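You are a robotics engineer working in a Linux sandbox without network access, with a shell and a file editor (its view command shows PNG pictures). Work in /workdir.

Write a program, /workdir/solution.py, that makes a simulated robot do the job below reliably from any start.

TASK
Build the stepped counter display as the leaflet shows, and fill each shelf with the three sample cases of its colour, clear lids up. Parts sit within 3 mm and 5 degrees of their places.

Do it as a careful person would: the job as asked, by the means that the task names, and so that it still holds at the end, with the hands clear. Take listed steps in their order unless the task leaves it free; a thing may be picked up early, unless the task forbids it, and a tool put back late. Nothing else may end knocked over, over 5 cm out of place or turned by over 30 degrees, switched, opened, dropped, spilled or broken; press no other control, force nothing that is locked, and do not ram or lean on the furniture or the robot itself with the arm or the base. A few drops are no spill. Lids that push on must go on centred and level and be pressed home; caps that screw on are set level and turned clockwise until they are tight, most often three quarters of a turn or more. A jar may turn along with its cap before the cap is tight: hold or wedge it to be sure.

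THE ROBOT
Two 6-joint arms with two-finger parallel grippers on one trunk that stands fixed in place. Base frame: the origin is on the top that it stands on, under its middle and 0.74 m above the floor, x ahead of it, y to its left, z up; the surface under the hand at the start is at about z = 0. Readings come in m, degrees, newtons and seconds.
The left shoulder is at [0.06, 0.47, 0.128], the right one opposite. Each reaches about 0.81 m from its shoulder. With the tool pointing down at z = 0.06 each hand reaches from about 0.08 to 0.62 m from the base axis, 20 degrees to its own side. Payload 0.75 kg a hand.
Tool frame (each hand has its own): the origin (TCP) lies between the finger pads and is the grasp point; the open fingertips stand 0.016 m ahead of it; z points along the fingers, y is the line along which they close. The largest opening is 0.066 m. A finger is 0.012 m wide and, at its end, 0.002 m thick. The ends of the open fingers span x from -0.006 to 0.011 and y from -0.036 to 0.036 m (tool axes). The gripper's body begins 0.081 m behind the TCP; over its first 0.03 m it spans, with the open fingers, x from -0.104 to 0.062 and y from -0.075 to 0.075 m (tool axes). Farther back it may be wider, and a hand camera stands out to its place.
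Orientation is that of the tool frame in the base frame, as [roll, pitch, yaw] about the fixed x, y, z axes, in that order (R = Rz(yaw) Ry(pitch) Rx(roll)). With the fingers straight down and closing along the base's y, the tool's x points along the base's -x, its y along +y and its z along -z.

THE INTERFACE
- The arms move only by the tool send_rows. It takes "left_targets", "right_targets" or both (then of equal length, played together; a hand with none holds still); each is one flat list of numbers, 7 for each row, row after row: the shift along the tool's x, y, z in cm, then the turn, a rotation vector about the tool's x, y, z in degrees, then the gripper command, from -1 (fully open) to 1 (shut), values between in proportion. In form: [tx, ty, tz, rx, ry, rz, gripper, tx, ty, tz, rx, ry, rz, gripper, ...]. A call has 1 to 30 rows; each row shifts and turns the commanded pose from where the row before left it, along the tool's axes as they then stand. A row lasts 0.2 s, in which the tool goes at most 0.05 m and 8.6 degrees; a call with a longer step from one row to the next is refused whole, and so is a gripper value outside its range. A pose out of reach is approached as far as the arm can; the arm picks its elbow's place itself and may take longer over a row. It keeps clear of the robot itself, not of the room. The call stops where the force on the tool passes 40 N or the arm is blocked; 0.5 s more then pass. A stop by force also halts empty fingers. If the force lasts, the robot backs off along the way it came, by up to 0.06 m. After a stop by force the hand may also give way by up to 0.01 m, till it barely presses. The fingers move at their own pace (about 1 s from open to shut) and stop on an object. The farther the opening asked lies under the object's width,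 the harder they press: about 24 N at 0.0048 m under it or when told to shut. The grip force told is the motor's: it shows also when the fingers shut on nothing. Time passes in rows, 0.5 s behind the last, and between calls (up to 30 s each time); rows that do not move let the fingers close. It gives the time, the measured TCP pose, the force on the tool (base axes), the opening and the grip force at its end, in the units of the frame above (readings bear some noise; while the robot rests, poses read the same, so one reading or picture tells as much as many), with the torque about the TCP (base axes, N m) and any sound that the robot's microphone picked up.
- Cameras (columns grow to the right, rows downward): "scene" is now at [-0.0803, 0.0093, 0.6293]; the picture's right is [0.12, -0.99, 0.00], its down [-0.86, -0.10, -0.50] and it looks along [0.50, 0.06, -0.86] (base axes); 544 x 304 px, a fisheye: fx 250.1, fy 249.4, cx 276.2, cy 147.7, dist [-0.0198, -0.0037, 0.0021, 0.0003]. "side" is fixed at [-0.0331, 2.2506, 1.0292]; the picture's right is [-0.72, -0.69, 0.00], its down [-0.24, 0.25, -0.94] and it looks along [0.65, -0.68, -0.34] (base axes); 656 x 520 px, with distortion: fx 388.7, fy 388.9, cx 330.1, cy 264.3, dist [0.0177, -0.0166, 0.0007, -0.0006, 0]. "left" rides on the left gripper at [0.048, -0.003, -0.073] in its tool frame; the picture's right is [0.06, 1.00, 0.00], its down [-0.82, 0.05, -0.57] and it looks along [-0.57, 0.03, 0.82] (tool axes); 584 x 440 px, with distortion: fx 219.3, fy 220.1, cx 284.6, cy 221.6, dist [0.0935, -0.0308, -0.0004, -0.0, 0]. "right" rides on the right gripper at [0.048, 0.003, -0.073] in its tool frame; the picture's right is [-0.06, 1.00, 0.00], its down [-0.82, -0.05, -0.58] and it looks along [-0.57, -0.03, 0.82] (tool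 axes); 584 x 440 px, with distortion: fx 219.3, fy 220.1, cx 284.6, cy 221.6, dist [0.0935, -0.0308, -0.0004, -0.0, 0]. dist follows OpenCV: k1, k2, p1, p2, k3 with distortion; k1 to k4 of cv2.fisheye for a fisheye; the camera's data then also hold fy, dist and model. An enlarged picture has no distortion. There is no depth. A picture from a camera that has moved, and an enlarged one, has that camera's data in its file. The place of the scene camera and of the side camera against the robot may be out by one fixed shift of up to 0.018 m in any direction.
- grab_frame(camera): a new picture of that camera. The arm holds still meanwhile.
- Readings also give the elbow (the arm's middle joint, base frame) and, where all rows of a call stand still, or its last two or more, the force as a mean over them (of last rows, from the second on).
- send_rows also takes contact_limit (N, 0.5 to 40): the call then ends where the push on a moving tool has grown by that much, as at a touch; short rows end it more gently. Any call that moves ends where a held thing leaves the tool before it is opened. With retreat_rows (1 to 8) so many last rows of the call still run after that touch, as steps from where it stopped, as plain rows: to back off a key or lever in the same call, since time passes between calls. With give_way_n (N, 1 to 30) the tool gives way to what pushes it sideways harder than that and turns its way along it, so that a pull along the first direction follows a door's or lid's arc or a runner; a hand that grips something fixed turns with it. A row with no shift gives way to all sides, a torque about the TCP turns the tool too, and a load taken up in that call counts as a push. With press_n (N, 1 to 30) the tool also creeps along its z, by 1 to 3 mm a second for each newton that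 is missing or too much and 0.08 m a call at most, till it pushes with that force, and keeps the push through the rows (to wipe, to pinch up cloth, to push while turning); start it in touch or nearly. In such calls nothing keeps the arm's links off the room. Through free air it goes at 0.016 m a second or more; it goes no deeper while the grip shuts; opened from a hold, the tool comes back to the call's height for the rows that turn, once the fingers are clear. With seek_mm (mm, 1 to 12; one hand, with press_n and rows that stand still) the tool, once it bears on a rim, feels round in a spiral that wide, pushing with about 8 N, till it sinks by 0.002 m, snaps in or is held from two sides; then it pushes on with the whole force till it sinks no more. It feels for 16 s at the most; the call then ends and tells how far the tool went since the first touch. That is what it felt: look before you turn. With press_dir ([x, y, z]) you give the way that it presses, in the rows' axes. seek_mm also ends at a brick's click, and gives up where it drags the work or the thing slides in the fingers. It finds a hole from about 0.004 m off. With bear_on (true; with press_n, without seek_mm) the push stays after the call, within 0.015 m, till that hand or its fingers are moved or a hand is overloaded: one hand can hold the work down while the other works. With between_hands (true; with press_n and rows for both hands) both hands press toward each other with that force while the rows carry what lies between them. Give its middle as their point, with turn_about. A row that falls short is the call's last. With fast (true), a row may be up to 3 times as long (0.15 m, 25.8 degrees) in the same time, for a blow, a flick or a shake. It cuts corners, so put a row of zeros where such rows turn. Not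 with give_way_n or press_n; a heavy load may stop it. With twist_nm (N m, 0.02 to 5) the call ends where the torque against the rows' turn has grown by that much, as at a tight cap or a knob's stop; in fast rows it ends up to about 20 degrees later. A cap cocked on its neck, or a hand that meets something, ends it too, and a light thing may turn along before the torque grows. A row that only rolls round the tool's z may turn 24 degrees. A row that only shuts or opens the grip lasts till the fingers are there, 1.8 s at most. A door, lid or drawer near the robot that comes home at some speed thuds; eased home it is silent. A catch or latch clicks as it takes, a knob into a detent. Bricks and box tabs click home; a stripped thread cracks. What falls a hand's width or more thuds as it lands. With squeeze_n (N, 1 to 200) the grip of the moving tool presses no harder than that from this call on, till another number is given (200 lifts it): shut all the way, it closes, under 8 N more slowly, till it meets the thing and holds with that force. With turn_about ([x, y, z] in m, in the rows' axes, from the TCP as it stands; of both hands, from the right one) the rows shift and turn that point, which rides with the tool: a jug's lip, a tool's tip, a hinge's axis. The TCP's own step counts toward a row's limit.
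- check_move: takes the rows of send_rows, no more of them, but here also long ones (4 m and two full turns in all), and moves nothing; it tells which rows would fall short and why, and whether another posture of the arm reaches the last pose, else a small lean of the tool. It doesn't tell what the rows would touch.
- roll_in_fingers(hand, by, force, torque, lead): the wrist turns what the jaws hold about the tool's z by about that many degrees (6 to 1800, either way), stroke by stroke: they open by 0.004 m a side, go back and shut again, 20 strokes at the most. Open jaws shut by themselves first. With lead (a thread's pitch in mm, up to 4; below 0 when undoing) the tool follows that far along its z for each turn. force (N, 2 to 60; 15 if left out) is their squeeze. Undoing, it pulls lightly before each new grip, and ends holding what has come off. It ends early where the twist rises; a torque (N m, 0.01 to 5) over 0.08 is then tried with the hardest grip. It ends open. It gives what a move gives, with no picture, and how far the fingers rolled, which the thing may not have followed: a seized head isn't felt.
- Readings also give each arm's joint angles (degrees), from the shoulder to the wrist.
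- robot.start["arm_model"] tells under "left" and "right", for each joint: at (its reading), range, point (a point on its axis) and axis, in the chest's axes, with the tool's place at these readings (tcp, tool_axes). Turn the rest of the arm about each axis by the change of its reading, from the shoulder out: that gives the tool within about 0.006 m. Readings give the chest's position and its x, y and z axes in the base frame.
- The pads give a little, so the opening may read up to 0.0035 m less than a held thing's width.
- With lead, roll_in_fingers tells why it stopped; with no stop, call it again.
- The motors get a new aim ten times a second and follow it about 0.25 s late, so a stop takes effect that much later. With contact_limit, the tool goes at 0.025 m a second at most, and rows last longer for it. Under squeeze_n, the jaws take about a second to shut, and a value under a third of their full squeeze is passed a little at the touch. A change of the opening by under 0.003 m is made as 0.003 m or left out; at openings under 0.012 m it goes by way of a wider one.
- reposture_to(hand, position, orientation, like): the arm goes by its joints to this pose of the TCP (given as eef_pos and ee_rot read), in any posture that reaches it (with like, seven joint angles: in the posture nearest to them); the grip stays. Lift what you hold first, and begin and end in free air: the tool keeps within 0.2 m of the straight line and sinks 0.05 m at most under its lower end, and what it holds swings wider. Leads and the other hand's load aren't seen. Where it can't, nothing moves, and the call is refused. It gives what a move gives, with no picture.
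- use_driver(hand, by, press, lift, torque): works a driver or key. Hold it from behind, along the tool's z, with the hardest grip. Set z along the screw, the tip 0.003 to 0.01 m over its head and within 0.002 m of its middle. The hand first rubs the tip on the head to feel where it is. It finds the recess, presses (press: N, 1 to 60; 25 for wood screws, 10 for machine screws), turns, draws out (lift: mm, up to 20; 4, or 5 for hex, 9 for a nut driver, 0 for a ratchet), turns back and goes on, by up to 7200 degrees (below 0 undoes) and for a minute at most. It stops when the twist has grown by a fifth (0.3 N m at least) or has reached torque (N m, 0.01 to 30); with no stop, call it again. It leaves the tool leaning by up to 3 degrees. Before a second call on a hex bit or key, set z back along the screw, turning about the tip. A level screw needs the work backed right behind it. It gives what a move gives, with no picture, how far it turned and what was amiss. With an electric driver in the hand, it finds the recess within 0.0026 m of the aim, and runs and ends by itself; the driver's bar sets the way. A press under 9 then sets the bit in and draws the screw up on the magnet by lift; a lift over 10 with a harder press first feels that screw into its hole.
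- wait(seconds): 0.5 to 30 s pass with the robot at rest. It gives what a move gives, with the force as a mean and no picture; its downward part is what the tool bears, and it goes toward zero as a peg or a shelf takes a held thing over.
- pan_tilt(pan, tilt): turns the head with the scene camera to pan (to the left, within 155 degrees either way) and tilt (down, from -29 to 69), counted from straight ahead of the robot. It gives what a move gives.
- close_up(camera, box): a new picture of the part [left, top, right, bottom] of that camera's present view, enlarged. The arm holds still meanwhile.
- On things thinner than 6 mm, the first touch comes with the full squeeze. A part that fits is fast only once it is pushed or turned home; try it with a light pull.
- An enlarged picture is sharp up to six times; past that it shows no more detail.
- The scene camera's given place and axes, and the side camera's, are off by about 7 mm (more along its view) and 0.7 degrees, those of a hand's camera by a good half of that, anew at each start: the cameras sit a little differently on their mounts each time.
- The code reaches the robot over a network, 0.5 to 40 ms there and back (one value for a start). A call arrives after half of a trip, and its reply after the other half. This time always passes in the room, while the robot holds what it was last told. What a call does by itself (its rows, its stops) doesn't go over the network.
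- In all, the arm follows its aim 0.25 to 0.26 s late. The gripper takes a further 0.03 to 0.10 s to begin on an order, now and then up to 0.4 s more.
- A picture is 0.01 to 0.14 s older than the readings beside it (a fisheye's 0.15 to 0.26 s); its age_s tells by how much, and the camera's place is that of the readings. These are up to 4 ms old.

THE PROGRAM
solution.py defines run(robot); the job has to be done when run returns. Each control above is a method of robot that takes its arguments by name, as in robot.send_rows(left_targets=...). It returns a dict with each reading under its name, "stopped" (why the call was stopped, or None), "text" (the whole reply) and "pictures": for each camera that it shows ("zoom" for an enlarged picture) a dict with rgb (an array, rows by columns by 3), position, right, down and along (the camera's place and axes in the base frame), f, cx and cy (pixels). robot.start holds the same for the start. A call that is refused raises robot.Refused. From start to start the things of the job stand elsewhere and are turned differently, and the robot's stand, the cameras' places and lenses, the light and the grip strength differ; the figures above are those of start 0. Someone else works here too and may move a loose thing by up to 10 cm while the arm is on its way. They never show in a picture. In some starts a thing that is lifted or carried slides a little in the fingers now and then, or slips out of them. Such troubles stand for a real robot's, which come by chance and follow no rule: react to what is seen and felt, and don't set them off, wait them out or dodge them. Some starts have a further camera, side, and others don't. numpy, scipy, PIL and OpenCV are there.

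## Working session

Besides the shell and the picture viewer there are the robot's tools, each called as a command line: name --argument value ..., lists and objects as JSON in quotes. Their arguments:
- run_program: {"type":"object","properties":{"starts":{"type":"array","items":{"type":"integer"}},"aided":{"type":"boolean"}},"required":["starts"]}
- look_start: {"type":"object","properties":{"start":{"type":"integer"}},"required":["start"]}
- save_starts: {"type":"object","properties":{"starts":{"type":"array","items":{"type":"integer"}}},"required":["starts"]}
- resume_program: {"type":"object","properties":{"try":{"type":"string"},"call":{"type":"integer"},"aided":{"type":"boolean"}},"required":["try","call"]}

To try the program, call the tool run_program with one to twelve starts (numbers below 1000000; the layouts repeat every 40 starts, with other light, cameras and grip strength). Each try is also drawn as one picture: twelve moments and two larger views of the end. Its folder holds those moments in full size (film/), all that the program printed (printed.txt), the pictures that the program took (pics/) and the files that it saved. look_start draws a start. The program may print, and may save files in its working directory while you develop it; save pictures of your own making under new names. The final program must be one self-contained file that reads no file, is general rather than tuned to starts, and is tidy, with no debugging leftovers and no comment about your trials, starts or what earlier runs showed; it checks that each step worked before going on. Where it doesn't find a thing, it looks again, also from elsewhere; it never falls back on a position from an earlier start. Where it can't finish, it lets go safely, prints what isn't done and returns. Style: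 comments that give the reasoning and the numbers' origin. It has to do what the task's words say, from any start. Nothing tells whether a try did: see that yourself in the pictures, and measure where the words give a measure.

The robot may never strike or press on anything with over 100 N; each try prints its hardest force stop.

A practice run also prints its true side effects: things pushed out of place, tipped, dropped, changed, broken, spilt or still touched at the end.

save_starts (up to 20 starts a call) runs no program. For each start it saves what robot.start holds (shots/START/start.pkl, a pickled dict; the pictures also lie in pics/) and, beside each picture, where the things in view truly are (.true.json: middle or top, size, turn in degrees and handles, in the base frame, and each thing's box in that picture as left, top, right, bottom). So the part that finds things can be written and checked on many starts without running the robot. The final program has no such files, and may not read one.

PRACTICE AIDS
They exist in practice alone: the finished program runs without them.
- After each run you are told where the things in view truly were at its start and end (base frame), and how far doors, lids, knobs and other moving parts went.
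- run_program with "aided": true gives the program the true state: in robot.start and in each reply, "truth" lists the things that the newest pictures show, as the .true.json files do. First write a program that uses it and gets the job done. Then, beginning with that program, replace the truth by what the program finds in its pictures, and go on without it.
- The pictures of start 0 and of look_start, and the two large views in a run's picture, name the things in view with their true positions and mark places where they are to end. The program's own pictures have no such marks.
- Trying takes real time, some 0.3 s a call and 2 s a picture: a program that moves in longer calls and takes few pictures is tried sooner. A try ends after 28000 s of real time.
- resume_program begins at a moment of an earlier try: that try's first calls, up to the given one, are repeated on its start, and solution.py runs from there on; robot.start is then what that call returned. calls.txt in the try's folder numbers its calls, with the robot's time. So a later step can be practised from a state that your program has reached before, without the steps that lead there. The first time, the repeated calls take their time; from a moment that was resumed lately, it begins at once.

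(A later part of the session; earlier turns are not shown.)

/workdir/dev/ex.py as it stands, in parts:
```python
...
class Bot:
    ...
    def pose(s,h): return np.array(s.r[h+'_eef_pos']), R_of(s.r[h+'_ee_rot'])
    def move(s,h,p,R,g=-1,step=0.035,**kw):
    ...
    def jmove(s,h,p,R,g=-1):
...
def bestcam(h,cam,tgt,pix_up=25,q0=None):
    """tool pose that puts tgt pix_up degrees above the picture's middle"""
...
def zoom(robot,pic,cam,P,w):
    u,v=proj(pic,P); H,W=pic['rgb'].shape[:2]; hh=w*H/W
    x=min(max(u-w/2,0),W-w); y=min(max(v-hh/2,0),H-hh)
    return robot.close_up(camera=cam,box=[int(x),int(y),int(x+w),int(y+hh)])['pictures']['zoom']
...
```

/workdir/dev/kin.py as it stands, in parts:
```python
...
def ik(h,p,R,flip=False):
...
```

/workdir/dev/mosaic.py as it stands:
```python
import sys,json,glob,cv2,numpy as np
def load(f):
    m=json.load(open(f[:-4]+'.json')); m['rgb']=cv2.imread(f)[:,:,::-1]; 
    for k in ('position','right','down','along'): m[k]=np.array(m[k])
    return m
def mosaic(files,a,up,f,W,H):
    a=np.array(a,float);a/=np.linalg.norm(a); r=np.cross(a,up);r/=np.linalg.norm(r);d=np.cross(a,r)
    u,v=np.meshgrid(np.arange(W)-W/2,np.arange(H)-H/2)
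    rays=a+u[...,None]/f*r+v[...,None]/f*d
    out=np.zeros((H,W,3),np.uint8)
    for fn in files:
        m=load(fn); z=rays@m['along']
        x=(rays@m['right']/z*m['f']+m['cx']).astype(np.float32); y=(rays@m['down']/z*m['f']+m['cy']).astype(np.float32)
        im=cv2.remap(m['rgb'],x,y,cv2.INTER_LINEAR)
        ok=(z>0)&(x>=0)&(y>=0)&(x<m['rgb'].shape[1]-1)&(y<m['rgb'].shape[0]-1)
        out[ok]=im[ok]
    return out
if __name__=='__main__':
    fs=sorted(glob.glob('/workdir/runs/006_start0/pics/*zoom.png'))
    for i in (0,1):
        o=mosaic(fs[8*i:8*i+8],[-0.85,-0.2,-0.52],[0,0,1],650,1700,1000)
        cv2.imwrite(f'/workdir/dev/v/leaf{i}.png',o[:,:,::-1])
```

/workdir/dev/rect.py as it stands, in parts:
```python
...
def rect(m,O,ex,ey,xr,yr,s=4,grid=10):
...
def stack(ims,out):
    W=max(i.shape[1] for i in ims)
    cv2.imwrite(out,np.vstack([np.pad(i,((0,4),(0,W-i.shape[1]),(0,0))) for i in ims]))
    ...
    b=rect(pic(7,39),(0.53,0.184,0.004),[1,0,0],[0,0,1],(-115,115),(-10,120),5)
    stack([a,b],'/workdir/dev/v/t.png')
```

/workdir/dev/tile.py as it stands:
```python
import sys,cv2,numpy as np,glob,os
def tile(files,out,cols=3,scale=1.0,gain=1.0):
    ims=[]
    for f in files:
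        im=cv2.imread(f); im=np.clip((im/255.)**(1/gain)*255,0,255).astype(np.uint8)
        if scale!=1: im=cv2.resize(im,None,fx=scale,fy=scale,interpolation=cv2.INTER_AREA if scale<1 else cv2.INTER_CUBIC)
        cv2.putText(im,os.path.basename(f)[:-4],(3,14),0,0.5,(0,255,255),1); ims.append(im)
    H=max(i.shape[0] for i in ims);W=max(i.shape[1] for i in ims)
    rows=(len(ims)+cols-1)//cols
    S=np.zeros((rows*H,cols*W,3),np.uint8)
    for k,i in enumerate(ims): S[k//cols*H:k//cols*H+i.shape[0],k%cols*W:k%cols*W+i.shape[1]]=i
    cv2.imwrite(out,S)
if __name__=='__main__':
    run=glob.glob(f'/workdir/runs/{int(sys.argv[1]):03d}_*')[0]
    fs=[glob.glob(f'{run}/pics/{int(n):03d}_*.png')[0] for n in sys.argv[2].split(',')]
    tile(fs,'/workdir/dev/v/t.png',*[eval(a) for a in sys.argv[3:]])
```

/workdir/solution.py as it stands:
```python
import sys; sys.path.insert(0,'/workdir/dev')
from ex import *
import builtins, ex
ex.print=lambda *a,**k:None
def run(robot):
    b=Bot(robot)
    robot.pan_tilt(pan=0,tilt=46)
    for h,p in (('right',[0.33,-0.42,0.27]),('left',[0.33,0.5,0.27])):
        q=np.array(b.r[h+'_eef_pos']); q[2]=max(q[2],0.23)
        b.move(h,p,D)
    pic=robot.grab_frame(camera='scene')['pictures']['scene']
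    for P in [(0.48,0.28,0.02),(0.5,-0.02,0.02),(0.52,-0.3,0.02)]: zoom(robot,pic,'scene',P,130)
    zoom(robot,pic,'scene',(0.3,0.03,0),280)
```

run_program --starts '[0,1,2,3,4,5,6,7,8,9]'

```text
start 0: the program ran to its end; ended at 6 s after 8 calls; force stops 0; side effects: none; picture: runs/009_start0/film.png
truly, at the start (base frame, m): display plinth middle [0.52, 0.017, 0.011], turned 100.0 degrees; stepped cheek middle [0.53, 0.187, 0.055], turned 90.0 degrees; stepped cheek middle [0.53, 0.235, 0.055], turned 90.0 degrees; display shelf middle [0.562, -0.266, 0.009], turned 102.0 degrees; sample case middle [0.53, 0.345, 0.013], turned 83.0 degrees; sample case middle [0.605, 0.285, 0.013], turned 83.0 degrees; sample case middle [0.364, 0.391, 0.009], turned 147.0 degrees; display shelf middle [0.49, -0.282, 0.009], turned 102.0 degrees; sample case middle [0.605, 0.405, 0.013], turned 93.0 degrees; sample case middle [0.427, 0.28, 0.013], turned -6.0 degrees; sample case middle [0.53, 0.285, 0.013], turned 98.0 degrees; display shelf middle [0.635, -0.251, 0.009], turned 102.0 degrees; sample case middle [0.469, 0.39, 0.013], turned 44.0 degrees; sample case middle [0.552, 0.422, 0.013], turned 163.0 degrees; sample case middle [0.605, 0.345, 0.013], turned 88.0 degrees; header sign middle [0.429, -0.294, 0.042], turned 102.0 degrees
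truly, at the end (base frame, m): display plinth middle [0.52, 0.017, 0.011], turned 100.0 degrees; stepped cheek middle [0.53, 0.187, 0.055], turned 90.0 degrees; stepped cheek middle [0.53, 0.235, 0.055], turned 90.0 degrees; display shelf middle [0.562, -0.266, 0.009], turned 102.0 degrees; sample case middle [0.53, 0.345, 0.013], turned 83.0 degrees; sample case middle [0.605, 0.285, 0.013], turned 83.0 degrees; sample case middle [0.364, 0.391, 0.009], turned 147.0 degrees; display shelf middle [0.49, -0.282, 0.009], turned 102.0 degrees; sample case middle [0.605, 0.405, 0.013], turned 93.0 degrees; sample case middle [0.427, 0.28, 0.013], turned -6.0 degrees; sample case middle [0.53, 0.285, 0.013], turned 98.0 degrees; display shelf middle [0.635, -0.251, 0.009], turned 102.0 degrees; sample case middle [0.469, 0.39, 0.013], turned 44.0 degrees; sample case middle [0.552, 0.422, 0.013], turned 163.0 degrees; sample case middle [0.605, 0.345, 0.013], turned 88.0 degrees; header sign middle [0.429, -0.294, 0.042], turned 102.0 degrees

start 1: the program ran to its end; ended at 6 s after 8 calls; force stops 0; side effects: none; picture: runs/009_start1/film.png
truly, at the start (base frame, m): display plinth middle [0.498, -0.008, 0.011], turned 84.0 degrees; stepped cheek middle [0.48, 0.187, 0.055], turned 90.0 degrees; stepped cheek middle [0.48, 0.235, 0.055], turned 90.0 degrees; display shelf middle [0.508, -0.296, 0.009], turned 80.0 degrees; sample case middle [0.48, 0.345, 0.013], turned 83.0 degrees; sample case middle [0.555, 0.285, 0.013], turned 83.0 degrees; sample case middle [0.384, 0.284, 0.013], turned -45.0 degrees; display shelf middle [0.435, -0.283, 0.009], turned 80.0 degrees; sample case middle [0.563, 0.419, 0.013], turned -130.0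 degrees; sample case middle [0.31, 0.346, 0.009], turned 131.0 degrees; sample case middle [0.48, 0.285, 0.013], turned 98.0 degrees; display shelf middle [0.581, -0.31, 0.009], turned 80.0 degrees; sample case middle [0.405, 0.345, 0.013], turned 98.0 degrees; sample case middle [0.423, 0.418, 0.013], turned -31.0 degrees; sample case middle [0.555, 0.345, 0.013], turned 88.0 degrees; header sign middle [0.374, -0.272, 0.042], turned 80.0 degrees
truly, at the end (base frame, m): display plinth middle [0.498, -0.008, 0.011], turned 84.0 degrees; stepped cheek middle [0.48, 0.187, 0.055], turned 90.0 degrees; stepped cheek middle [0.48, 0.235, 0.055], turned 90.0 degrees; display shelf middle [0.508, -0.296, 0.009], turned 80.0 degrees; sample case middle [0.48, 0.345, 0.013], turned 83.0 degrees; sample case middle [0.555, 0.285, 0.013], turned 83.0 degrees; sample case middle [0.384, 0.284, 0.013], turned -45.0 degrees; display shelf middle [0.435, -0.283, 0.009], turned 80.0 degrees; sample case middle [0.563, 0.419, 0.013], turned -130.0 degrees; sample case middle [0.31, 0.346, 0.009], turned 131.0 degrees; sample case middle [0.48, 0.285, 0.013], turned 98.0 degrees; display shelf middle [0.581, -0.31, 0.009], turned 80.0 degrees; sample case middle [0.405, 0.345, 0.013], turned 98.0 degrees; sample case middle [0.423, 0.418, 0.013], turned -31.0 degrees; sample case middle [0.555, 0.345, 0.013], turned 88.0 degrees; header sign middle [0.374, -0.272, 0.042], turned 80.0 degrees

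start 2: the program ran to its end; ended at 6 s after 8 calls; force stops 0; side effects: none; picture: runs/009_start2/film.png
truly, at the start (base frame, m): display plinth middle [0.552, -0.061, 0.011], turned -161.0 degrees; stepped cheek middle [0.53, 0.137, 0.055], turned 90.0 degrees; stepped cheek middle [0.53, 0.185, 0.055], turned 90.0 degrees; display shelf middle [0.567, -0.347, 0.009], turned 97.0 degrees; sample case middle [0.53, 0.295, 0.013], turned 83.0 degrees; sample case middle [0.535, 0.234, 0.013], turned 42.0 degrees; sample case middle [0.455, 0.355, 0.013], turned 83.0 degrees; display shelf middle [0.493, -0.356, 0.009], turned 97.0 degrees; sample case middle [0.605, 0.355, 0.013], turned 93.0 degrees; sample case middle [0.455, 0.235, 0.013], turned 93.0 degrees; sample case middle [0.362, 0.331, 0.009], turned -20.0 degrees; display shelf middle [0.64, -0.338, 0.009], turned 97.0 degrees; sample case middle [0.455, 0.295, 0.013], turned 98.0 degrees; sample case middle [0.53, 0.355, 0.013], turned 88.0 degrees; sample case middle [0.619, 0.223, 0.013], turned -93.0 degrees; header sign middle [0.432, -0.364, 0.042], turned 97.0 degrees
truly, at the end (base frame, m): display plinth middle [0.552, -0.061, 0.011], turned -161.0 degrees; stepped cheek middle [0.53, 0.137, 0.055], turned 90.0 degrees; stepped cheek middle [0.53, 0.185, 0.055], turned 90.0 degrees; display shelf middle [0.567, -0.347, 0.009], turned 97.0 degrees; sample case middle [0.53, 0.295, 0.013], turned 83.0 degrees; sample case middle [0.535, 0.234, 0.013], turned 42.0 degrees; sample case middle [0.455, 0.355, 0.013], turned 83.0 degrees; display shelf middle [0.493, -0.356, 0.009], turned 97.0 degrees; sample case middle [0.605, 0.355, 0.013], turned 93.0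 degrees; sample case middle [0.455, 0.235, 0.013], turned 93.0 degrees; sample case middle [0.362, 0.331, 0.009], turned -20.0 degrees; display shelf middle [0.64, -0.338, 0.009], turned 97.0 degrees; sample case middle [0.455, 0.295, 0.013], turned 98.0 degrees; sample case middle [0.53, 0.355, 0.013], turned 88.0 degrees; sample case middle [0.619, 0.223, 0.013], turned -93.0 degrees; header sign middle [0.432, -0.364, 0.042], turned 97.0 degrees

start 3: the program ran to its end; ended at 6 s after 8 calls; force stops 0; side effects: none; picture: runs/009_start3/film.png
truly, at the start (base frame, m): display plinth middle [0.513, -0.043, 0.011], turned 87.0 degrees; stepped cheek middle [0.53, 0.137, 0.055], turned 90.0 degrees; stepped cheek middle [0.53, 0.185, 0.055], turned 90.0 degrees; display shelf middle [0.546, -0.344, 0.009], turned 98.0 degrees; sample case middle [0.521, 0.317, 0.013], turned -127.0 degrees; sample case middle [0.605, 0.235, 0.013], turned 83.0 degrees; sample case middle [0.455, 0.355, 0.013], turned 83.0 degrees; display shelf middle [0.473, -0.353, 0.009], turned 98.0 degrees; sample case middle [0.586, 0.345, 0.013], turned 88.0 degrees; sample case middle [0.455, 0.235, 0.013], turned 93.0 degrees; sample case middle [0.53, 0.235, 0.013], turned 98.0 degrees; display shelf middle [0.619, -0.334, 0.009], turned 98.0 degrees; sample case middle [0.455, 0.295, 0.013], turned 98.0 degrees; sample case middle [0.361, 0.233, 0.009], turned 82.0 degrees; sample case middle [0.605, 0.295, 0.013], turned 88.0 degrees; header sign middle [0.411, -0.362, 0.042], turned 98.0 degrees
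truly, at the end (base frame, m): display plinth middle [0.513, -0.043, 0.011], turned 87.0 degrees; stepped cheek middle [0.53, 0.137, 0.055], turned 90.0 degrees; stepped cheek middle [0.53, 0.185, 0.055], turned 90.0 degrees; display shelf middle [0.546, -0.344, 0.009], turned 98.0 degrees; sample case middle [0.521, 0.317, 0.013], turned -127.0 degrees; sample case middle [0.605, 0.235, 0.013], turned 83.0 degrees; sample case middle [0.455, 0.355, 0.013], turned 83.0 degrees; display shelf middle [0.473, -0.353, 0.009], turned 98.0 degrees; sample case middle [0.586, 0.345, 0.013], turned 88.0 degrees; sample case middle [0.455, 0.235, 0.013], turned 93.0 degrees; sample case middle [0.53, 0.235, 0.013], turned 98.0 degrees; display shelf middle [0.619, -0.334, 0.009], turned 98.0 degrees; sample case middle [0.455, 0.295, 0.013], turned 98.0 degrees; sample case middle [0.361, 0.233, 0.009], turned 82.0 degrees; sample case middle [0.605, 0.295, 0.013], turned 88.0 degrees; header sign middle [0.411, -0.362, 0.042], turned 98.0 degrees

start 4: the program ran to its end; ended at 6 s after 8 calls; force stops 0; side effects: none; picture: runs/009_start4/film.png
truly, at the start (base frame, m): display plinth middle [0.559, -0.041, 0.011], turned -7.0 degrees; stepped cheek middle [0.53, 0.137, 0.055], turned 90.0 degrees; stepped cheek middle [0.53, 0.185, 0.055], turned 90.0 degrees; display shelf middle [0.552, -0.333, 0.009], turned 74.0 degrees; sample case middle [0.53, 0.295, 0.013], turned 83.0 degrees; sample case middle [0.605, 0.235, 0.013], turned 83.0 degrees; sample case middle [0.536, 0.225, 0.013], turned 154.0 degrees; display shelf middle [0.481, -0.313, 0.009], turned 74.0 degrees; sample case middle [0.605, 0.355, 0.013], turned 93.0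 degrees; sample case middle [0.363, 0.314, 0.009], turned -1.0 degrees; sample case middle [0.363, 0.252, 0.009], turned -86.0 degrees; display shelf middle [0.623, -0.354, 0.009], turned 74.0 degrees; sample case middle [0.43, 0.294, 0.013], turned 101.0 degrees; sample case middle [0.438, 0.373, 0.013], turned -7.0 degrees; sample case middle [0.605, 0.295, 0.013], turned 88.0 degrees; header sign middle [0.421, -0.296, 0.042], turned 74.0 degrees
truly, at the end (base frame, m): display plinth middle [0.559, -0.041, 0.011], turned -7.0 degrees; stepped cheek middle [0.53, 0.137, 0.055], turned 90.0 degrees; stepped cheek middle [0.53, 0.185, 0.055], turned 90.0 degrees; display shelf middle [0.552, -0.333, 0.009], turned 74.0 degrees; sample case middle [0.53, 0.295, 0.013], turned 83.0 degrees; sample case middle [0.605, 0.235, 0.013], turned 83.0 degrees; sample case middle [0.536, 0.225, 0.013], turned 154.0 degrees; display shelf middle [0.481, -0.313, 0.009], turned 74.0 degrees; sample case middle [0.605, 0.355, 0.013], turned 93.0 degrees; sample case middle [0.363, 0.314, 0.009], turned -1.0 degrees; sample case middle [0.363, 0.252, 0.009], turned -86.0 degrees; display shelf middle [0.623, -0.354, 0.009], turned 74.0 degrees; sample case middle [0.43, 0.294, 0.013], turned 101.0 degrees; sample case middle [0.438, 0.373, 0.013], turned -7.0 degrees; sample case middle [0.605, 0.295, 0.013], turned 88.0 degrees; header sign middle [0.421, -0.296, 0.042], turned 74.0 degrees

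start 5: the program ran to its end; ended at 6 s after 8 calls; force stops 0; side effects: none; picture: runs/009_start5/film.png
truly, at the start (base frame, m): display plinth middle [0.618, 0.015, 0.011], turned -83.0 degrees; stepped cheek middle [0.53, 0.187, 0.055], turned 90.0 degrees; stepped cheek middle [0.53, 0.235, 0.055], turned 90.0 degrees; display shelf middle [0.526, -0.262, 0.009], turned 90.0 degrees; sample case middle [0.367, 0.315, 0.009], turned 11.0 degrees; sample case middle [0.51, 0.327, 0.013], turned -99.0 degrees; sample case middle [0.455, 0.405, 0.013], turned 83.0 degrees; display shelf middle [0.452, -0.261, 0.009], turned 90.0 degrees; sample case middle [0.605, 0.405, 0.013], turned 93.0 degrees; sample case middle [0.455, 0.285, 0.013], turned 93.0 degrees; sample case middle [0.36, 0.394, 0.009], turned -61.0 degrees; display shelf middle [0.6, -0.262, 0.009], turned 90.0 degrees; sample case middle [0.455, 0.345, 0.013], turned 98.0 degrees; sample case middle [0.515, 0.385, 0.013], turned 165.0 degrees; sample case middle [0.586, 0.349, 0.013], turned 159.0 degrees; header sign middle [0.39, -0.261, 0.042], turned 90.0 degrees
truly, at the end (base frame, m): display plinth middle [0.618, 0.015, 0.011], turned -83.0 degrees; stepped cheek middle [0.53, 0.187, 0.055], turned 90.0 degrees; stepped cheek middle [0.53, 0.235, 0.055], turned 90.0 degrees; display shelf middle [0.526, -0.262, 0.009], turned 90.0 degrees; sample case middle [0.367, 0.315, 0.009], turned 11.0 degrees; sample case middle [0.51, 0.327, 0.013], turned -99.0 degrees; sample case middle [0.455, 0.405, 0.013], turned 83.0 degrees; display shelf middle [0.452, -0.261, 0.009], turned 90.0 degrees; sample case middle [0.605, 0.405, 0.013], turned 93.0 degrees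; sample case middle [0.455, 0.285, 0.013], turned 93.0 degrees; sample case middle [0.36, 0.394, 0.009], turned -61.0 degrees; display shelf middle [0.6, -0.262, 0.009], turned 90.0 degrees; sample case middle [0.455, 0.345, 0.013], turned 98.0 degrees; sample case middle [0.515, 0.385, 0.013], turned 165.0 degrees; sample case middle [0.586, 0.349, 0.013], turned 159.0 degrees; header sign middle [0.39, -0.261, 0.042], turned 90.0 degrees

start 6: the program ran to its end; ended at 6 s after 8 calls; force stops 0; side effects: none; picture: runs/009_start6/film.png
truly, at the start (base frame, m): display plinth middle [0.523, -0.034, 0.011], turned -90.0 degrees; stepped cheek middle [0.539, 0.135, 0.055], turned 89.0 degrees; stepped cheek middle [0.54, 0.183, 0.055], turned 89.0 degrees; display shelf middle [0.576, -0.333, 0.009], turned 93.0 degrees; sample case middle [0.542, 0.293, 0.013], turned 82.0 degrees; sample case middle [0.616, 0.232, 0.013], turned 82.0 degrees; sample case middle [0.457, 0.349, 0.013], turned 96.0 degrees; display shelf middle [0.502, -0.338, 0.009], turned 93.0 degrees; sample case middle [0.618, 0.352, 0.013], turned 92.0 degrees; sample case middle [0.466, 0.235, 0.013], turned 92.0 degrees; sample case middle [0.362, 0.289, 0.009], turned -158.0 degrees; display shelf middle [0.65, -0.329, 0.009], turned 93.0 degrees; sample case middle [0.604, 0.295, 0.013], turned 107.0 degrees; sample case middle [0.522, 0.371, 0.013], turned 14.0 degrees; sample case middle [0.525, 0.225, 0.013], turned -127.0 degrees; header sign middle [0.441, -0.341, 0.042], turned 93.0 degrees
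truly, at the end (base frame, m): display plinth middle [0.523, -0.034, 0.011], turned -90.0 degrees; stepped cheek middle [0.539, 0.135, 0.055], turned 89.0 degrees; stepped cheek middle [0.54, 0.183, 0.055], turned 89.0 degrees; display shelf middle [0.576, -0.333, 0.009], turned 93.0 degrees; sample case middle [0.542, 0.293, 0.013], turned 82.0 degrees; sample case middle [0.616, 0.232, 0.013], turned 82.0 degrees; sample case middle [0.457, 0.349, 0.013], turned 96.0 degrees; display shelf middle [0.502, -0.338, 0.009], turned 93.0 degrees; sample case middle [0.618, 0.352, 0.013], turned 92.0 degrees; sample case middle [0.466, 0.235, 0.013], turned 92.0 degrees; sample case middle [0.362, 0.289, 0.009], turned -158.0 degrees; display shelf middle [0.65, -0.329, 0.009], turned 93.0 degrees; sample case middle [0.604, 0.295, 0.013], turned 107.0 degrees; sample case middle [0.522, 0.371, 0.013], turned 14.0 degrees; sample case middle [0.525, 0.225, 0.013], turned -127.0 degrees; header sign middle [0.441, -0.341, 0.042], turned 93.0 degrees

start 7: the program ran to its end; ended at 6 s after 8 calls; force stops 0; side effects: none; picture: runs/009_start7/film.png
truly, at the start (base frame, m): display plinth middle [0.573, -0.025, 0.011], turned 9.0 degrees; stepped cheek middle [0.53, 0.187, 0.055], turned 90.0 degrees; stepped cheek middle [0.53, 0.235, 0.055], turned 90.0 degrees; display shelf middle [0.578, -0.296, 0.009], turned 98.0 degrees; sample case middle [0.439, 0.274, 0.013], turned 63.0 degrees; sample case middle [0.593, 0.427, 0.013], turned 70.0 degrees; sample case middle [0.428, 0.374, 0.013], turned 139.0 degrees; display shelf middle [0.504, -0.307, 0.009], turned 98.0 degrees; sample case middle [0.362, 0.387, 0.009], turned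 31.0 degrees; sample case middle [0.361, 0.281, 0.009], turned -97.0 degrees; sample case middle [0.582, 0.302, 0.013], turned -87.0 degrees; display shelf middle [0.651, -0.285, 0.009], turned 98.0 degrees; sample case middle [0.512, 0.356, 0.013], turned -88.0 degrees; sample case middle [0.53, 0.405, 0.013], turned 88.0 degrees; sample case middle [0.611, 0.359, 0.013], turned -67.0 degrees; header sign middle [0.443, -0.316, 0.042], turned 98.0 degrees
truly, at the end (base frame, m): display plinth middle [0.573, -0.025, 0.011], turned 9.0 degrees; stepped cheek middle [0.53, 0.187, 0.055], turned 90.0 degrees; stepped cheek middle [0.53, 0.235, 0.055], turned 90.0 degrees; display shelf middle [0.578, -0.296, 0.009], turned 98.0 degrees; sample case middle [0.439, 0.274, 0.013], turned 63.0 degrees; sample case middle [0.593, 0.427, 0.013], turned 70.0 degrees; sample case middle [0.428, 0.374, 0.013], turned 139.0 degrees; display shelf middle [0.504, -0.307, 0.009], turned 98.0 degrees; sample case middle [0.362, 0.387, 0.009], turned 31.0 degrees; sample case middle [0.361, 0.281, 0.009], turned -97.0 degrees; sample case middle [0.582, 0.302, 0.013], turned -87.0 degrees; display shelf middle [0.651, -0.285, 0.009], turned 98.0 degrees; sample case middle [0.512, 0.356, 0.013], turned -88.0 degrees; sample case middle [0.53, 0.405, 0.013], turned 88.0 degrees; sample case middle [0.611, 0.359, 0.013], turned -67.0 degrees; header sign middle [0.443, -0.316, 0.042], turned 98.0 degrees

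start 8: the program ran to its end; ended at 7 s after 8 calls; force stops 0; side effects: none; picture: runs/009_start8/film.png
truly, at the start (base frame, m): display plinth middle [0.604, 0.009, 0.011], turned -74.0 degrees; stepped cheek middle [0.53, 0.187, 0.055], turned 90.0 degrees; stepped cheek middle [0.53, 0.235, 0.055], turned 90.0 degrees; display shelf middle [0.534, -0.279, 0.009], turned 98.0 degrees; sample case middle [0.36, 0.414, 0.009], turned 157.0 degrees; sample case middle [0.605, 0.285, 0.013], turned 83.0 degrees; sample case middle [0.455, 0.405, 0.013], turned 83.0 degrees; display shelf middle [0.46, -0.29, 0.009], turned 98.0 degrees; sample case middle [0.527, 0.388, 0.013], turned -152.0 degrees; sample case middle [0.455, 0.285, 0.013], turned 93.0 degrees; sample case middle [0.53, 0.285, 0.013], turned 98.0 degrees; display shelf middle [0.607, -0.268, 0.009], turned 98.0 degrees; sample case middle [0.455, 0.345, 0.013], turned 98.0 degrees; sample case middle [0.365, 0.324, 0.009], turned 39.0 degrees; sample case middle [0.605, 0.345, 0.013], turned 88.0 degrees; header sign middle [0.399, -0.299, 0.042], turned 98.0 degrees
truly, at the end (base frame, m): display plinth middle [0.604, 0.009, 0.011], turned -74.0 degrees; stepped cheek middle [0.53, 0.187, 0.055], turned 90.0 degrees; stepped cheek middle [0.53, 0.235, 0.055], turned 90.0 degrees; display shelf middle [0.534, -0.279, 0.009], turned 98.0 degrees; sample case middle [0.36, 0.414, 0.009], turned 157.0 degrees; sample case middle [0.605, 0.285, 0.013], turned 83.0 degrees; sample case middle [0.455, 0.405, 0.013], turned 83.0 degrees; display shelf middle [0.46, -0.29, 0.009], turned 98.0 degrees; sample case middle [0.527, 0.388, 0.013], turned -152.0 degrees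; sample case middle [0.455, 0.285, 0.013], turned 93.0 degrees; sample case middle [0.53, 0.285, 0.013], turned 98.0 degrees; display shelf middle [0.607, -0.268, 0.009], turned 98.0 degrees; sample case middle [0.455, 0.345, 0.013], turned 98.0 degrees; sample case middle [0.365, 0.324, 0.009], turned 39.0 degrees; sample case middle [0.605, 0.345, 0.013], turned 88.0 degrees; header sign middle [0.399, -0.299, 0.042], turned 98.0 degrees

start 9: the program ran to its end; ended at 6 s after 8 calls; force stops 0; side effects: none; picture: runs/009_start9/film.png
truly, at the start (base frame, m): display plinth middle [0.502, -0.047, 0.011], turned 108.0 degrees; stepped cheek middle [0.532, 0.149, 0.055], turned 90.0 degrees; stepped cheek middle [0.532, 0.197, 0.055], turned 90.0 degrees; display shelf middle [0.54, -0.365, 0.009], turned 97.0 degrees; sample case middle [0.533, 0.307, 0.013], turned 83.0 degrees; sample case middle [0.423, 0.299, 0.013], turned 99.0 degrees; sample case middle [0.558, 0.247, 0.013], turned -155.0 degrees; display shelf middle [0.467, -0.375, 0.009], turned 97.0 degrees; sample case middle [0.608, 0.367, 0.013], turned 93.0 degrees; sample case middle [0.417, 0.242, 0.013], turned 168.0 degrees; sample case middle [0.496, 0.255, 0.013], turned -81.0 degrees; display shelf middle [0.614, -0.356, 0.009], turned 97.0 degrees; sample case middle [0.362, 0.332, 0.009], turned -81.0 degrees; sample case middle [0.557, 0.369, 0.013], turned 87.0 degrees; sample case middle [0.608, 0.307, 0.013], turned 88.0 degrees; header sign middle [0.406, -0.383, 0.042], turned 97.0 degrees
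truly, at the end (base frame, m): display plinth middle [0.502, -0.047, 0.011], turned 108.0 degrees; stepped cheek middle [0.532, 0.149, 0.055], turned 90.0 degrees; stepped cheek middle [0.532, 0.197, 0.055], turned 90.0 degrees; display shelf middle [0.54, -0.365, 0.009], turned 97.0 degrees; sample case middle [0.533, 0.307, 0.013], turned 83.0 degrees; sample case middle [0.423, 0.299, 0.013], turned 99.0 degrees; sample case middle [0.558, 0.247, 0.013], turned -155.0 degrees; display shelf middle [0.467, -0.375, 0.009], turned 97.0 degrees; sample case middle [0.608, 0.367, 0.013], turned 93.0 degrees; sample case middle [0.417, 0.242, 0.013], turned 168.0 degrees; sample case middle [0.496, 0.255, 0.013], turned -81.0 degrees; display shelf middle [0.614, -0.356, 0.009], turned 97.0 degrees; sample case middle [0.362, 0.332, 0.009], turned -81.0 degrees; sample case middle [0.557, 0.369, 0.013], turned 87.0 degrees; sample case middle [0.608, 0.307, 0.013], turned 88.0 degrees; header sign middle [0.406, -0.383, 0.042], turned 97.0 degrees
```

```bash
ls /workdir/runs
```

```text
002_start1
003_start0
005_start0
006_start0
007_start0
008_start0
009_start0
009_start1
009_start2
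009_start3
009_start4
009_start5
009_start6
009_start7
009_start8
009_start9
```

```bash
cd /workdir
cd dev; cat > t2.py <<'E'
from rect import *
ims=[]
for s in range(10):
    m=load(sorted(glob.glob(f'/workdir/runs/009_start{s}/pics/*scene.png'))[-1])
    d=rect(m,(0.0,0.0,0.0),[0,-1,0],[1,0,0],(-500,500),(200,750),0.5,0).copy()
    for x in (300,400,500): cv2.line(d,(0,int((750-x)*.5)),(500,int((750-x)*.5)),(0,0,255),1)
    cv2.putText(d,str(s),(5,20),0,0.7,(255,255,0),2)
    ims.append(d)
ims+=[ims[0]*0]*2
stack([np.hstack(ims[i:i+3]) for i in (0,3,6,9)],'/workdir/dev/v/t.png')
E
python3 t2.py
```

```text
(no output)
```

View /workdir/dev/v/t.png

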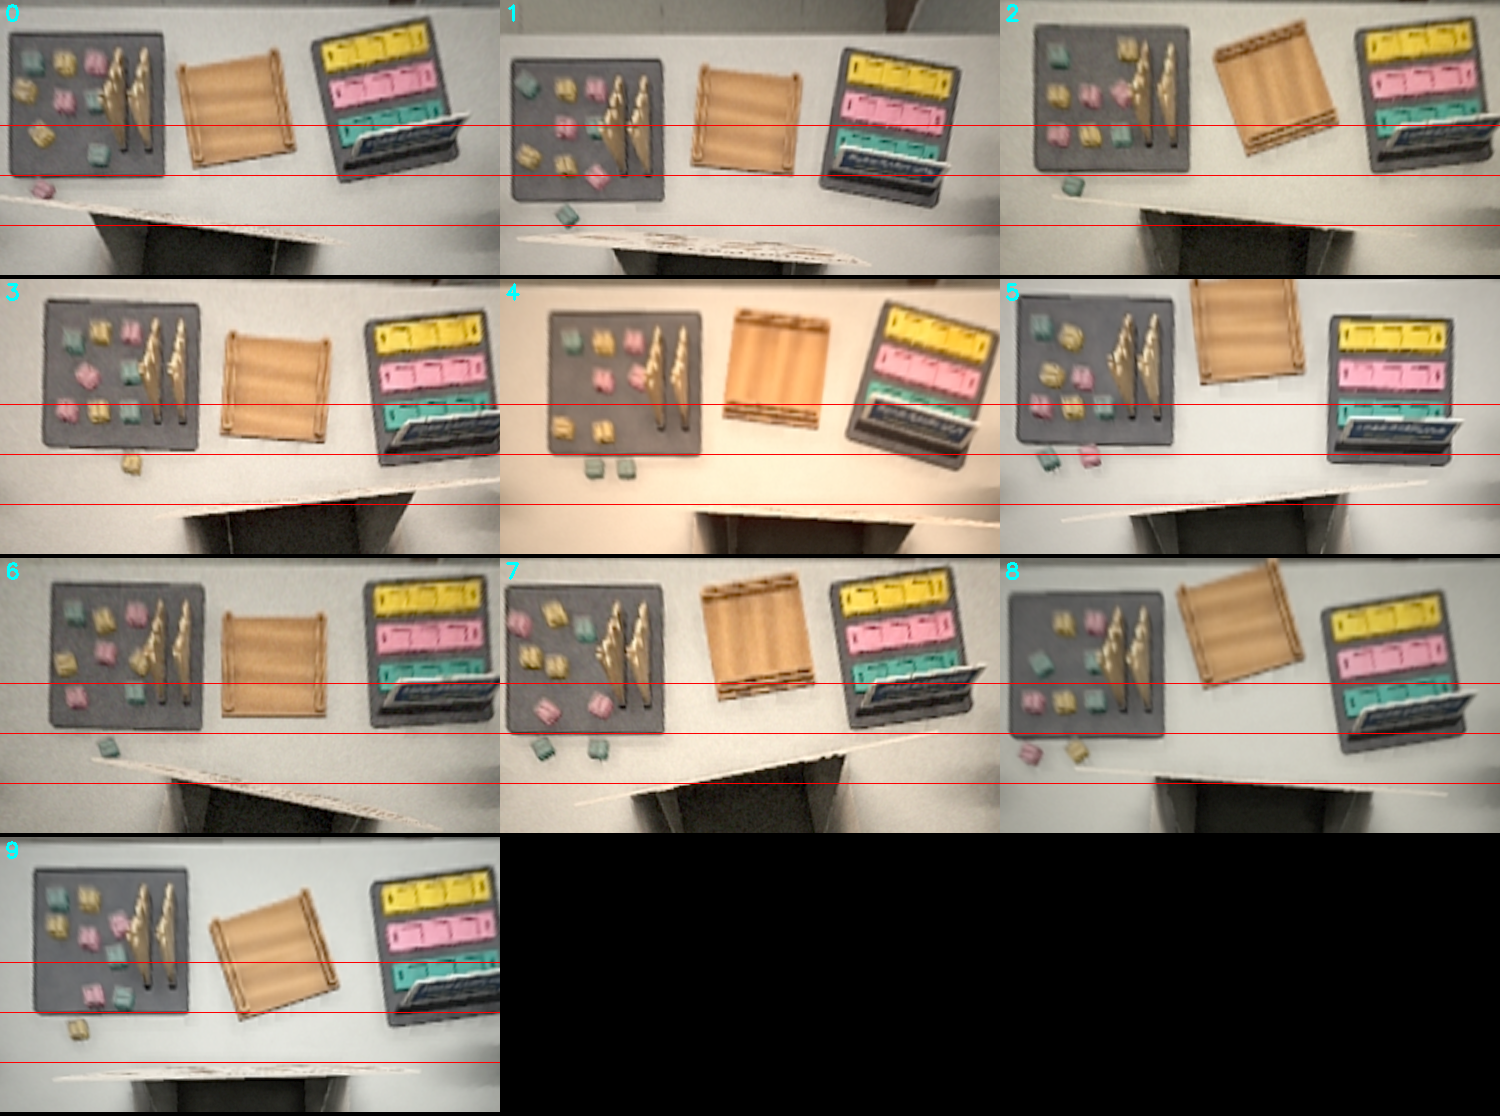

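```bash
cd /workdir; cat > solution.py <<'E'
import sys; sys.path.insert(0,'/workdir/dev')
from ex import *
import ex
ex.print=lambda *a,**k:None
VL=[((0.36,0.075,0.13),(0.43,0.088,0.02),[230,100]),((0.45,0.1,0.16),(0.47,0.095,0.02),[330,110]),((0.44,0.40,0.14),(0.48,0.235,0.07),[300,110]),((0.37,0.40,0.11),(0.469,0.39,0.01),[200,100]),((0.45,0.385,0.14),(0.469,0.39,0.01),[200,100])]
VR=[((0.55,-0.31,0.16),(0.55,-0.29,0.01),[400,200]),((0.55,-0.4,0.13),(0.575,-0.34,0.01),[300,100]),((0.30,-0.33,0.16),(0.43,-0.294,0.04),[400]),((0.50,-0.05,0.17),(0.53,0.187,0.05),[300,170])]
def run(robot):
    b=Bot(robot)
    b.move('right',[0.35,-0.4,0.28],D)
    for h,V in (('left',VL),('right',VR)):
        for cam,tgt,ws in V:
            p,R=bestcam(h,cam,tgt)
            b.jmove(h,p+[0,0,max(0.0,0.16-p[2])],R)
            b.jmove(h,p,R)
            b.r=robot.wait(seconds=0.5)
            pic=robot.grab_frame(camera=h)['pictures'][h]
            for w in ws: zoom(robot,pic,h,tgt,w)
            b.move(h,p+[0,0,max(0.0,0.16-p[2])],R)
        if h=='left': b.jmove('left',[0.35,0.55,0.26],D)
E
python3 -c "
from solution import *
np.set_printoptions(precision=3,suppress=True)
for h,V in (('left',VL),('right',VR)):
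  for cam,tgt,ws in V:
    x=bestcam(h,cam,tgt)
    print(h,x and (x[0],x[1][:,2],ik(h,*x),ik(h,x[0]+[0,0,max(0.0,0.16-x[0][2])],x[1]) is not None))
"
```

```text
left (array([0.432, 0.076, 0.081]), array([ 0.384,  0.131, -0.914]), array([ 54.89 ,  35.539,  68.808, -24.421,  70.337,  53.45 ]), True)
left (array([0.496, 0.095, 0.086]), array([-0.029, -0.026, -0.999]), array([39.919, 53.712, 30.965,  2.217, 95.641, 36.855]), False)
left (array([0.472, 0.319, 0.14 ]), array([ 0.142, -0.84 , -0.523]), array([ -2.497,  14.08 , 108.235,  65.489,  68.372, -93.12 ]), True)
left (array([0.451, 0.398, 0.077]), array([ 0.57 , -0.088, -0.817]), array([ 11.138,  -1.896, 130.992,  -5.127,  15.75 ,  19.259]), True)
left (array([0.495, 0.378, 0.065]), array([-0.02 ,  0.085, -0.996]), array([13.93 , 23.615, 88.868, -4.772, 69.852, -0.13 ]), True)
right (array([ 0.581, -0.284,  0.083]), array([-0.153,  0.057, -0.987]), array([ 17.507,  55.21 ,  29.16 ,   5.929, 103.022,  -7.789]), False)
right (array([ 0.587, -0.343,  0.075]), array([ 0.07 ,  0.328, -0.942]), array([  6.809,  36.271,  67.487,  19.633,  70.76 , -45.98 ]), True)
right (array([ 0.382, -0.326,  0.129]), array([ 0.592,  0.253, -0.765]), array([ 24.786, -18.005, 137.921,  -3.133,  20.023,  39.916]), True)
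right (array([0.528, 0.032, 0.161]), array([ 0.016,  0.819, -0.573]), array([ 36.046,  53.051,  34.151,  47.57 ,  62.185, -30.362]), True)
```

```bash
cd /workdir; sed -i 's/((0.45,0.1,0.16),(0.47,0.095,0.02),\[330,110\])/((0.42,0.088,0.15),(0.46,0.095,0.02),[330,110])/; s/((0.55,-0.31,0.16),(0.55,-0.29,0.01),\[400,200\])/((0.525,-0.32,0.16),(0.555,-0.28,0.01),[400,200])/' solution.py; python3 -c "
from solution import *
for h,V in (('left',VL),('right',VR)):
  for cam,tgt,ws in V:
    x=bestcam(h,cam,tgt)
    print(ik(h,x[0]+[0,0,max(0.0,0.16-x[0][2])],x[1]) is not None)
"
```

```text
True
True
True
True
True
True
True
True
True
```

run_program --starts '[0]'

```text
start 0: the program ran to its end; ended at 53 s after 64 calls; force stops 0; side effects: none; picture: runs/010_start0/film.png
truly, at the start (base frame, m): display plinth middle [0.52, 0.017, 0.011], turned 100.0 degrees; stepped cheek middle [0.53, 0.187, 0.055], turned 90.0 degrees; stepped cheek middle [0.53, 0.235, 0.055], turned 90.0 degrees; display shelf middle [0.562, -0.266, 0.009], turned 102.0 degrees; sample case middle [0.53, 0.345, 0.013], turned 83.0 degrees; sample case middle [0.605, 0.285, 0.013], turned 83.0 degrees; sample case middle [0.364, 0.391, 0.009], turned 147.0 degrees; display shelf middle [0.49, -0.282, 0.009], turned 102.0 degrees; sample case middle [0.605, 0.405, 0.013], turned 93.0 degrees; sample case middle [0.427, 0.28, 0.013], turned -6.0 degrees; sample case middle [0.53, 0.285, 0.013], turned 98.0 degrees; display shelf middle [0.635, -0.251, 0.009], turned 102.0 degrees; sample case middle [0.469, 0.39, 0.013], turned 44.0 degrees; sample case middle [0.552, 0.422, 0.013], turned 163.0 degrees; sample case middle [0.605, 0.345, 0.013], turned 88.0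 degrees; header sign middle [0.429, -0.294, 0.042], turned 102.0 degrees
truly, at the end (base frame, m): display plinth middle [0.52, 0.017, 0.011], turned 100.0 degrees; stepped cheek middle [0.53, 0.187, 0.055], turned 90.0 degrees; stepped cheek middle [0.53, 0.235, 0.055], turned 90.0 degrees; display shelf middle [0.562, -0.266, 0.009], turned 102.0 degrees; sample case middle [0.53, 0.345, 0.013], turned 83.0 degrees; sample case middle [0.605, 0.285, 0.013], turned 83.0 degrees; sample case middle [0.364, 0.391, 0.009], turned 147.0 degrees; display shelf middle [0.49, -0.282, 0.009], turned 102.0 degrees; sample case middle [0.605, 0.405, 0.013], turned 93.0 degrees; sample case middle [0.427, 0.28, 0.013], turned -6.0 degrees; sample case middle [0.53, 0.285, 0.013], turned 98.0 degrees; display shelf middle [0.635, -0.251, 0.009], turned 102.0 degrees; sample case middle [0.469, 0.39, 0.013], turned 44.0 degrees; sample case middle [0.552, 0.422, 0.013], turned 163.0 degrees; sample case middle [0.605, 0.345, 0.013], turned 88.0 degrees; header sign middle [0.429, -0.294, 0.042], turned 102.0 degrees
```

```bash
cd /workdir; ls runs/010_start0/pics/*.png | xargs -n1 basename | tr '\n' ' '; python3 -c "
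import sys;sys.path.insert(0,'dev')
from tile import *
fs=sorted(glob.glob('runs/010_start0/pics/*zoom.png'))
tile([fs[i] for i in (1,3,5,7,9,10,13,14,15)],'dev/v/t.png',3,1.0,1.3)"
```

```text
000_left.png 000_right.png 000_scene.png 000_side.png 006_left.png 007_zoom.png 008_zoom.png 014_left.png 015_zoom.png 016_zoom.png 022_left.png 023_zoom.png 024_zoom.png 030_left.png 031_zoom.png 032_zoom.png 038_left.png 039_zoom.png 040_zoom.png 047_right.png 048_zoom.png 049_zoom.png 055_right.png 056_zoom.png 057_zoom.png 063_right.png 064_zoom.png 070_right.png 071_zoom.png 072_zoom.png 
```

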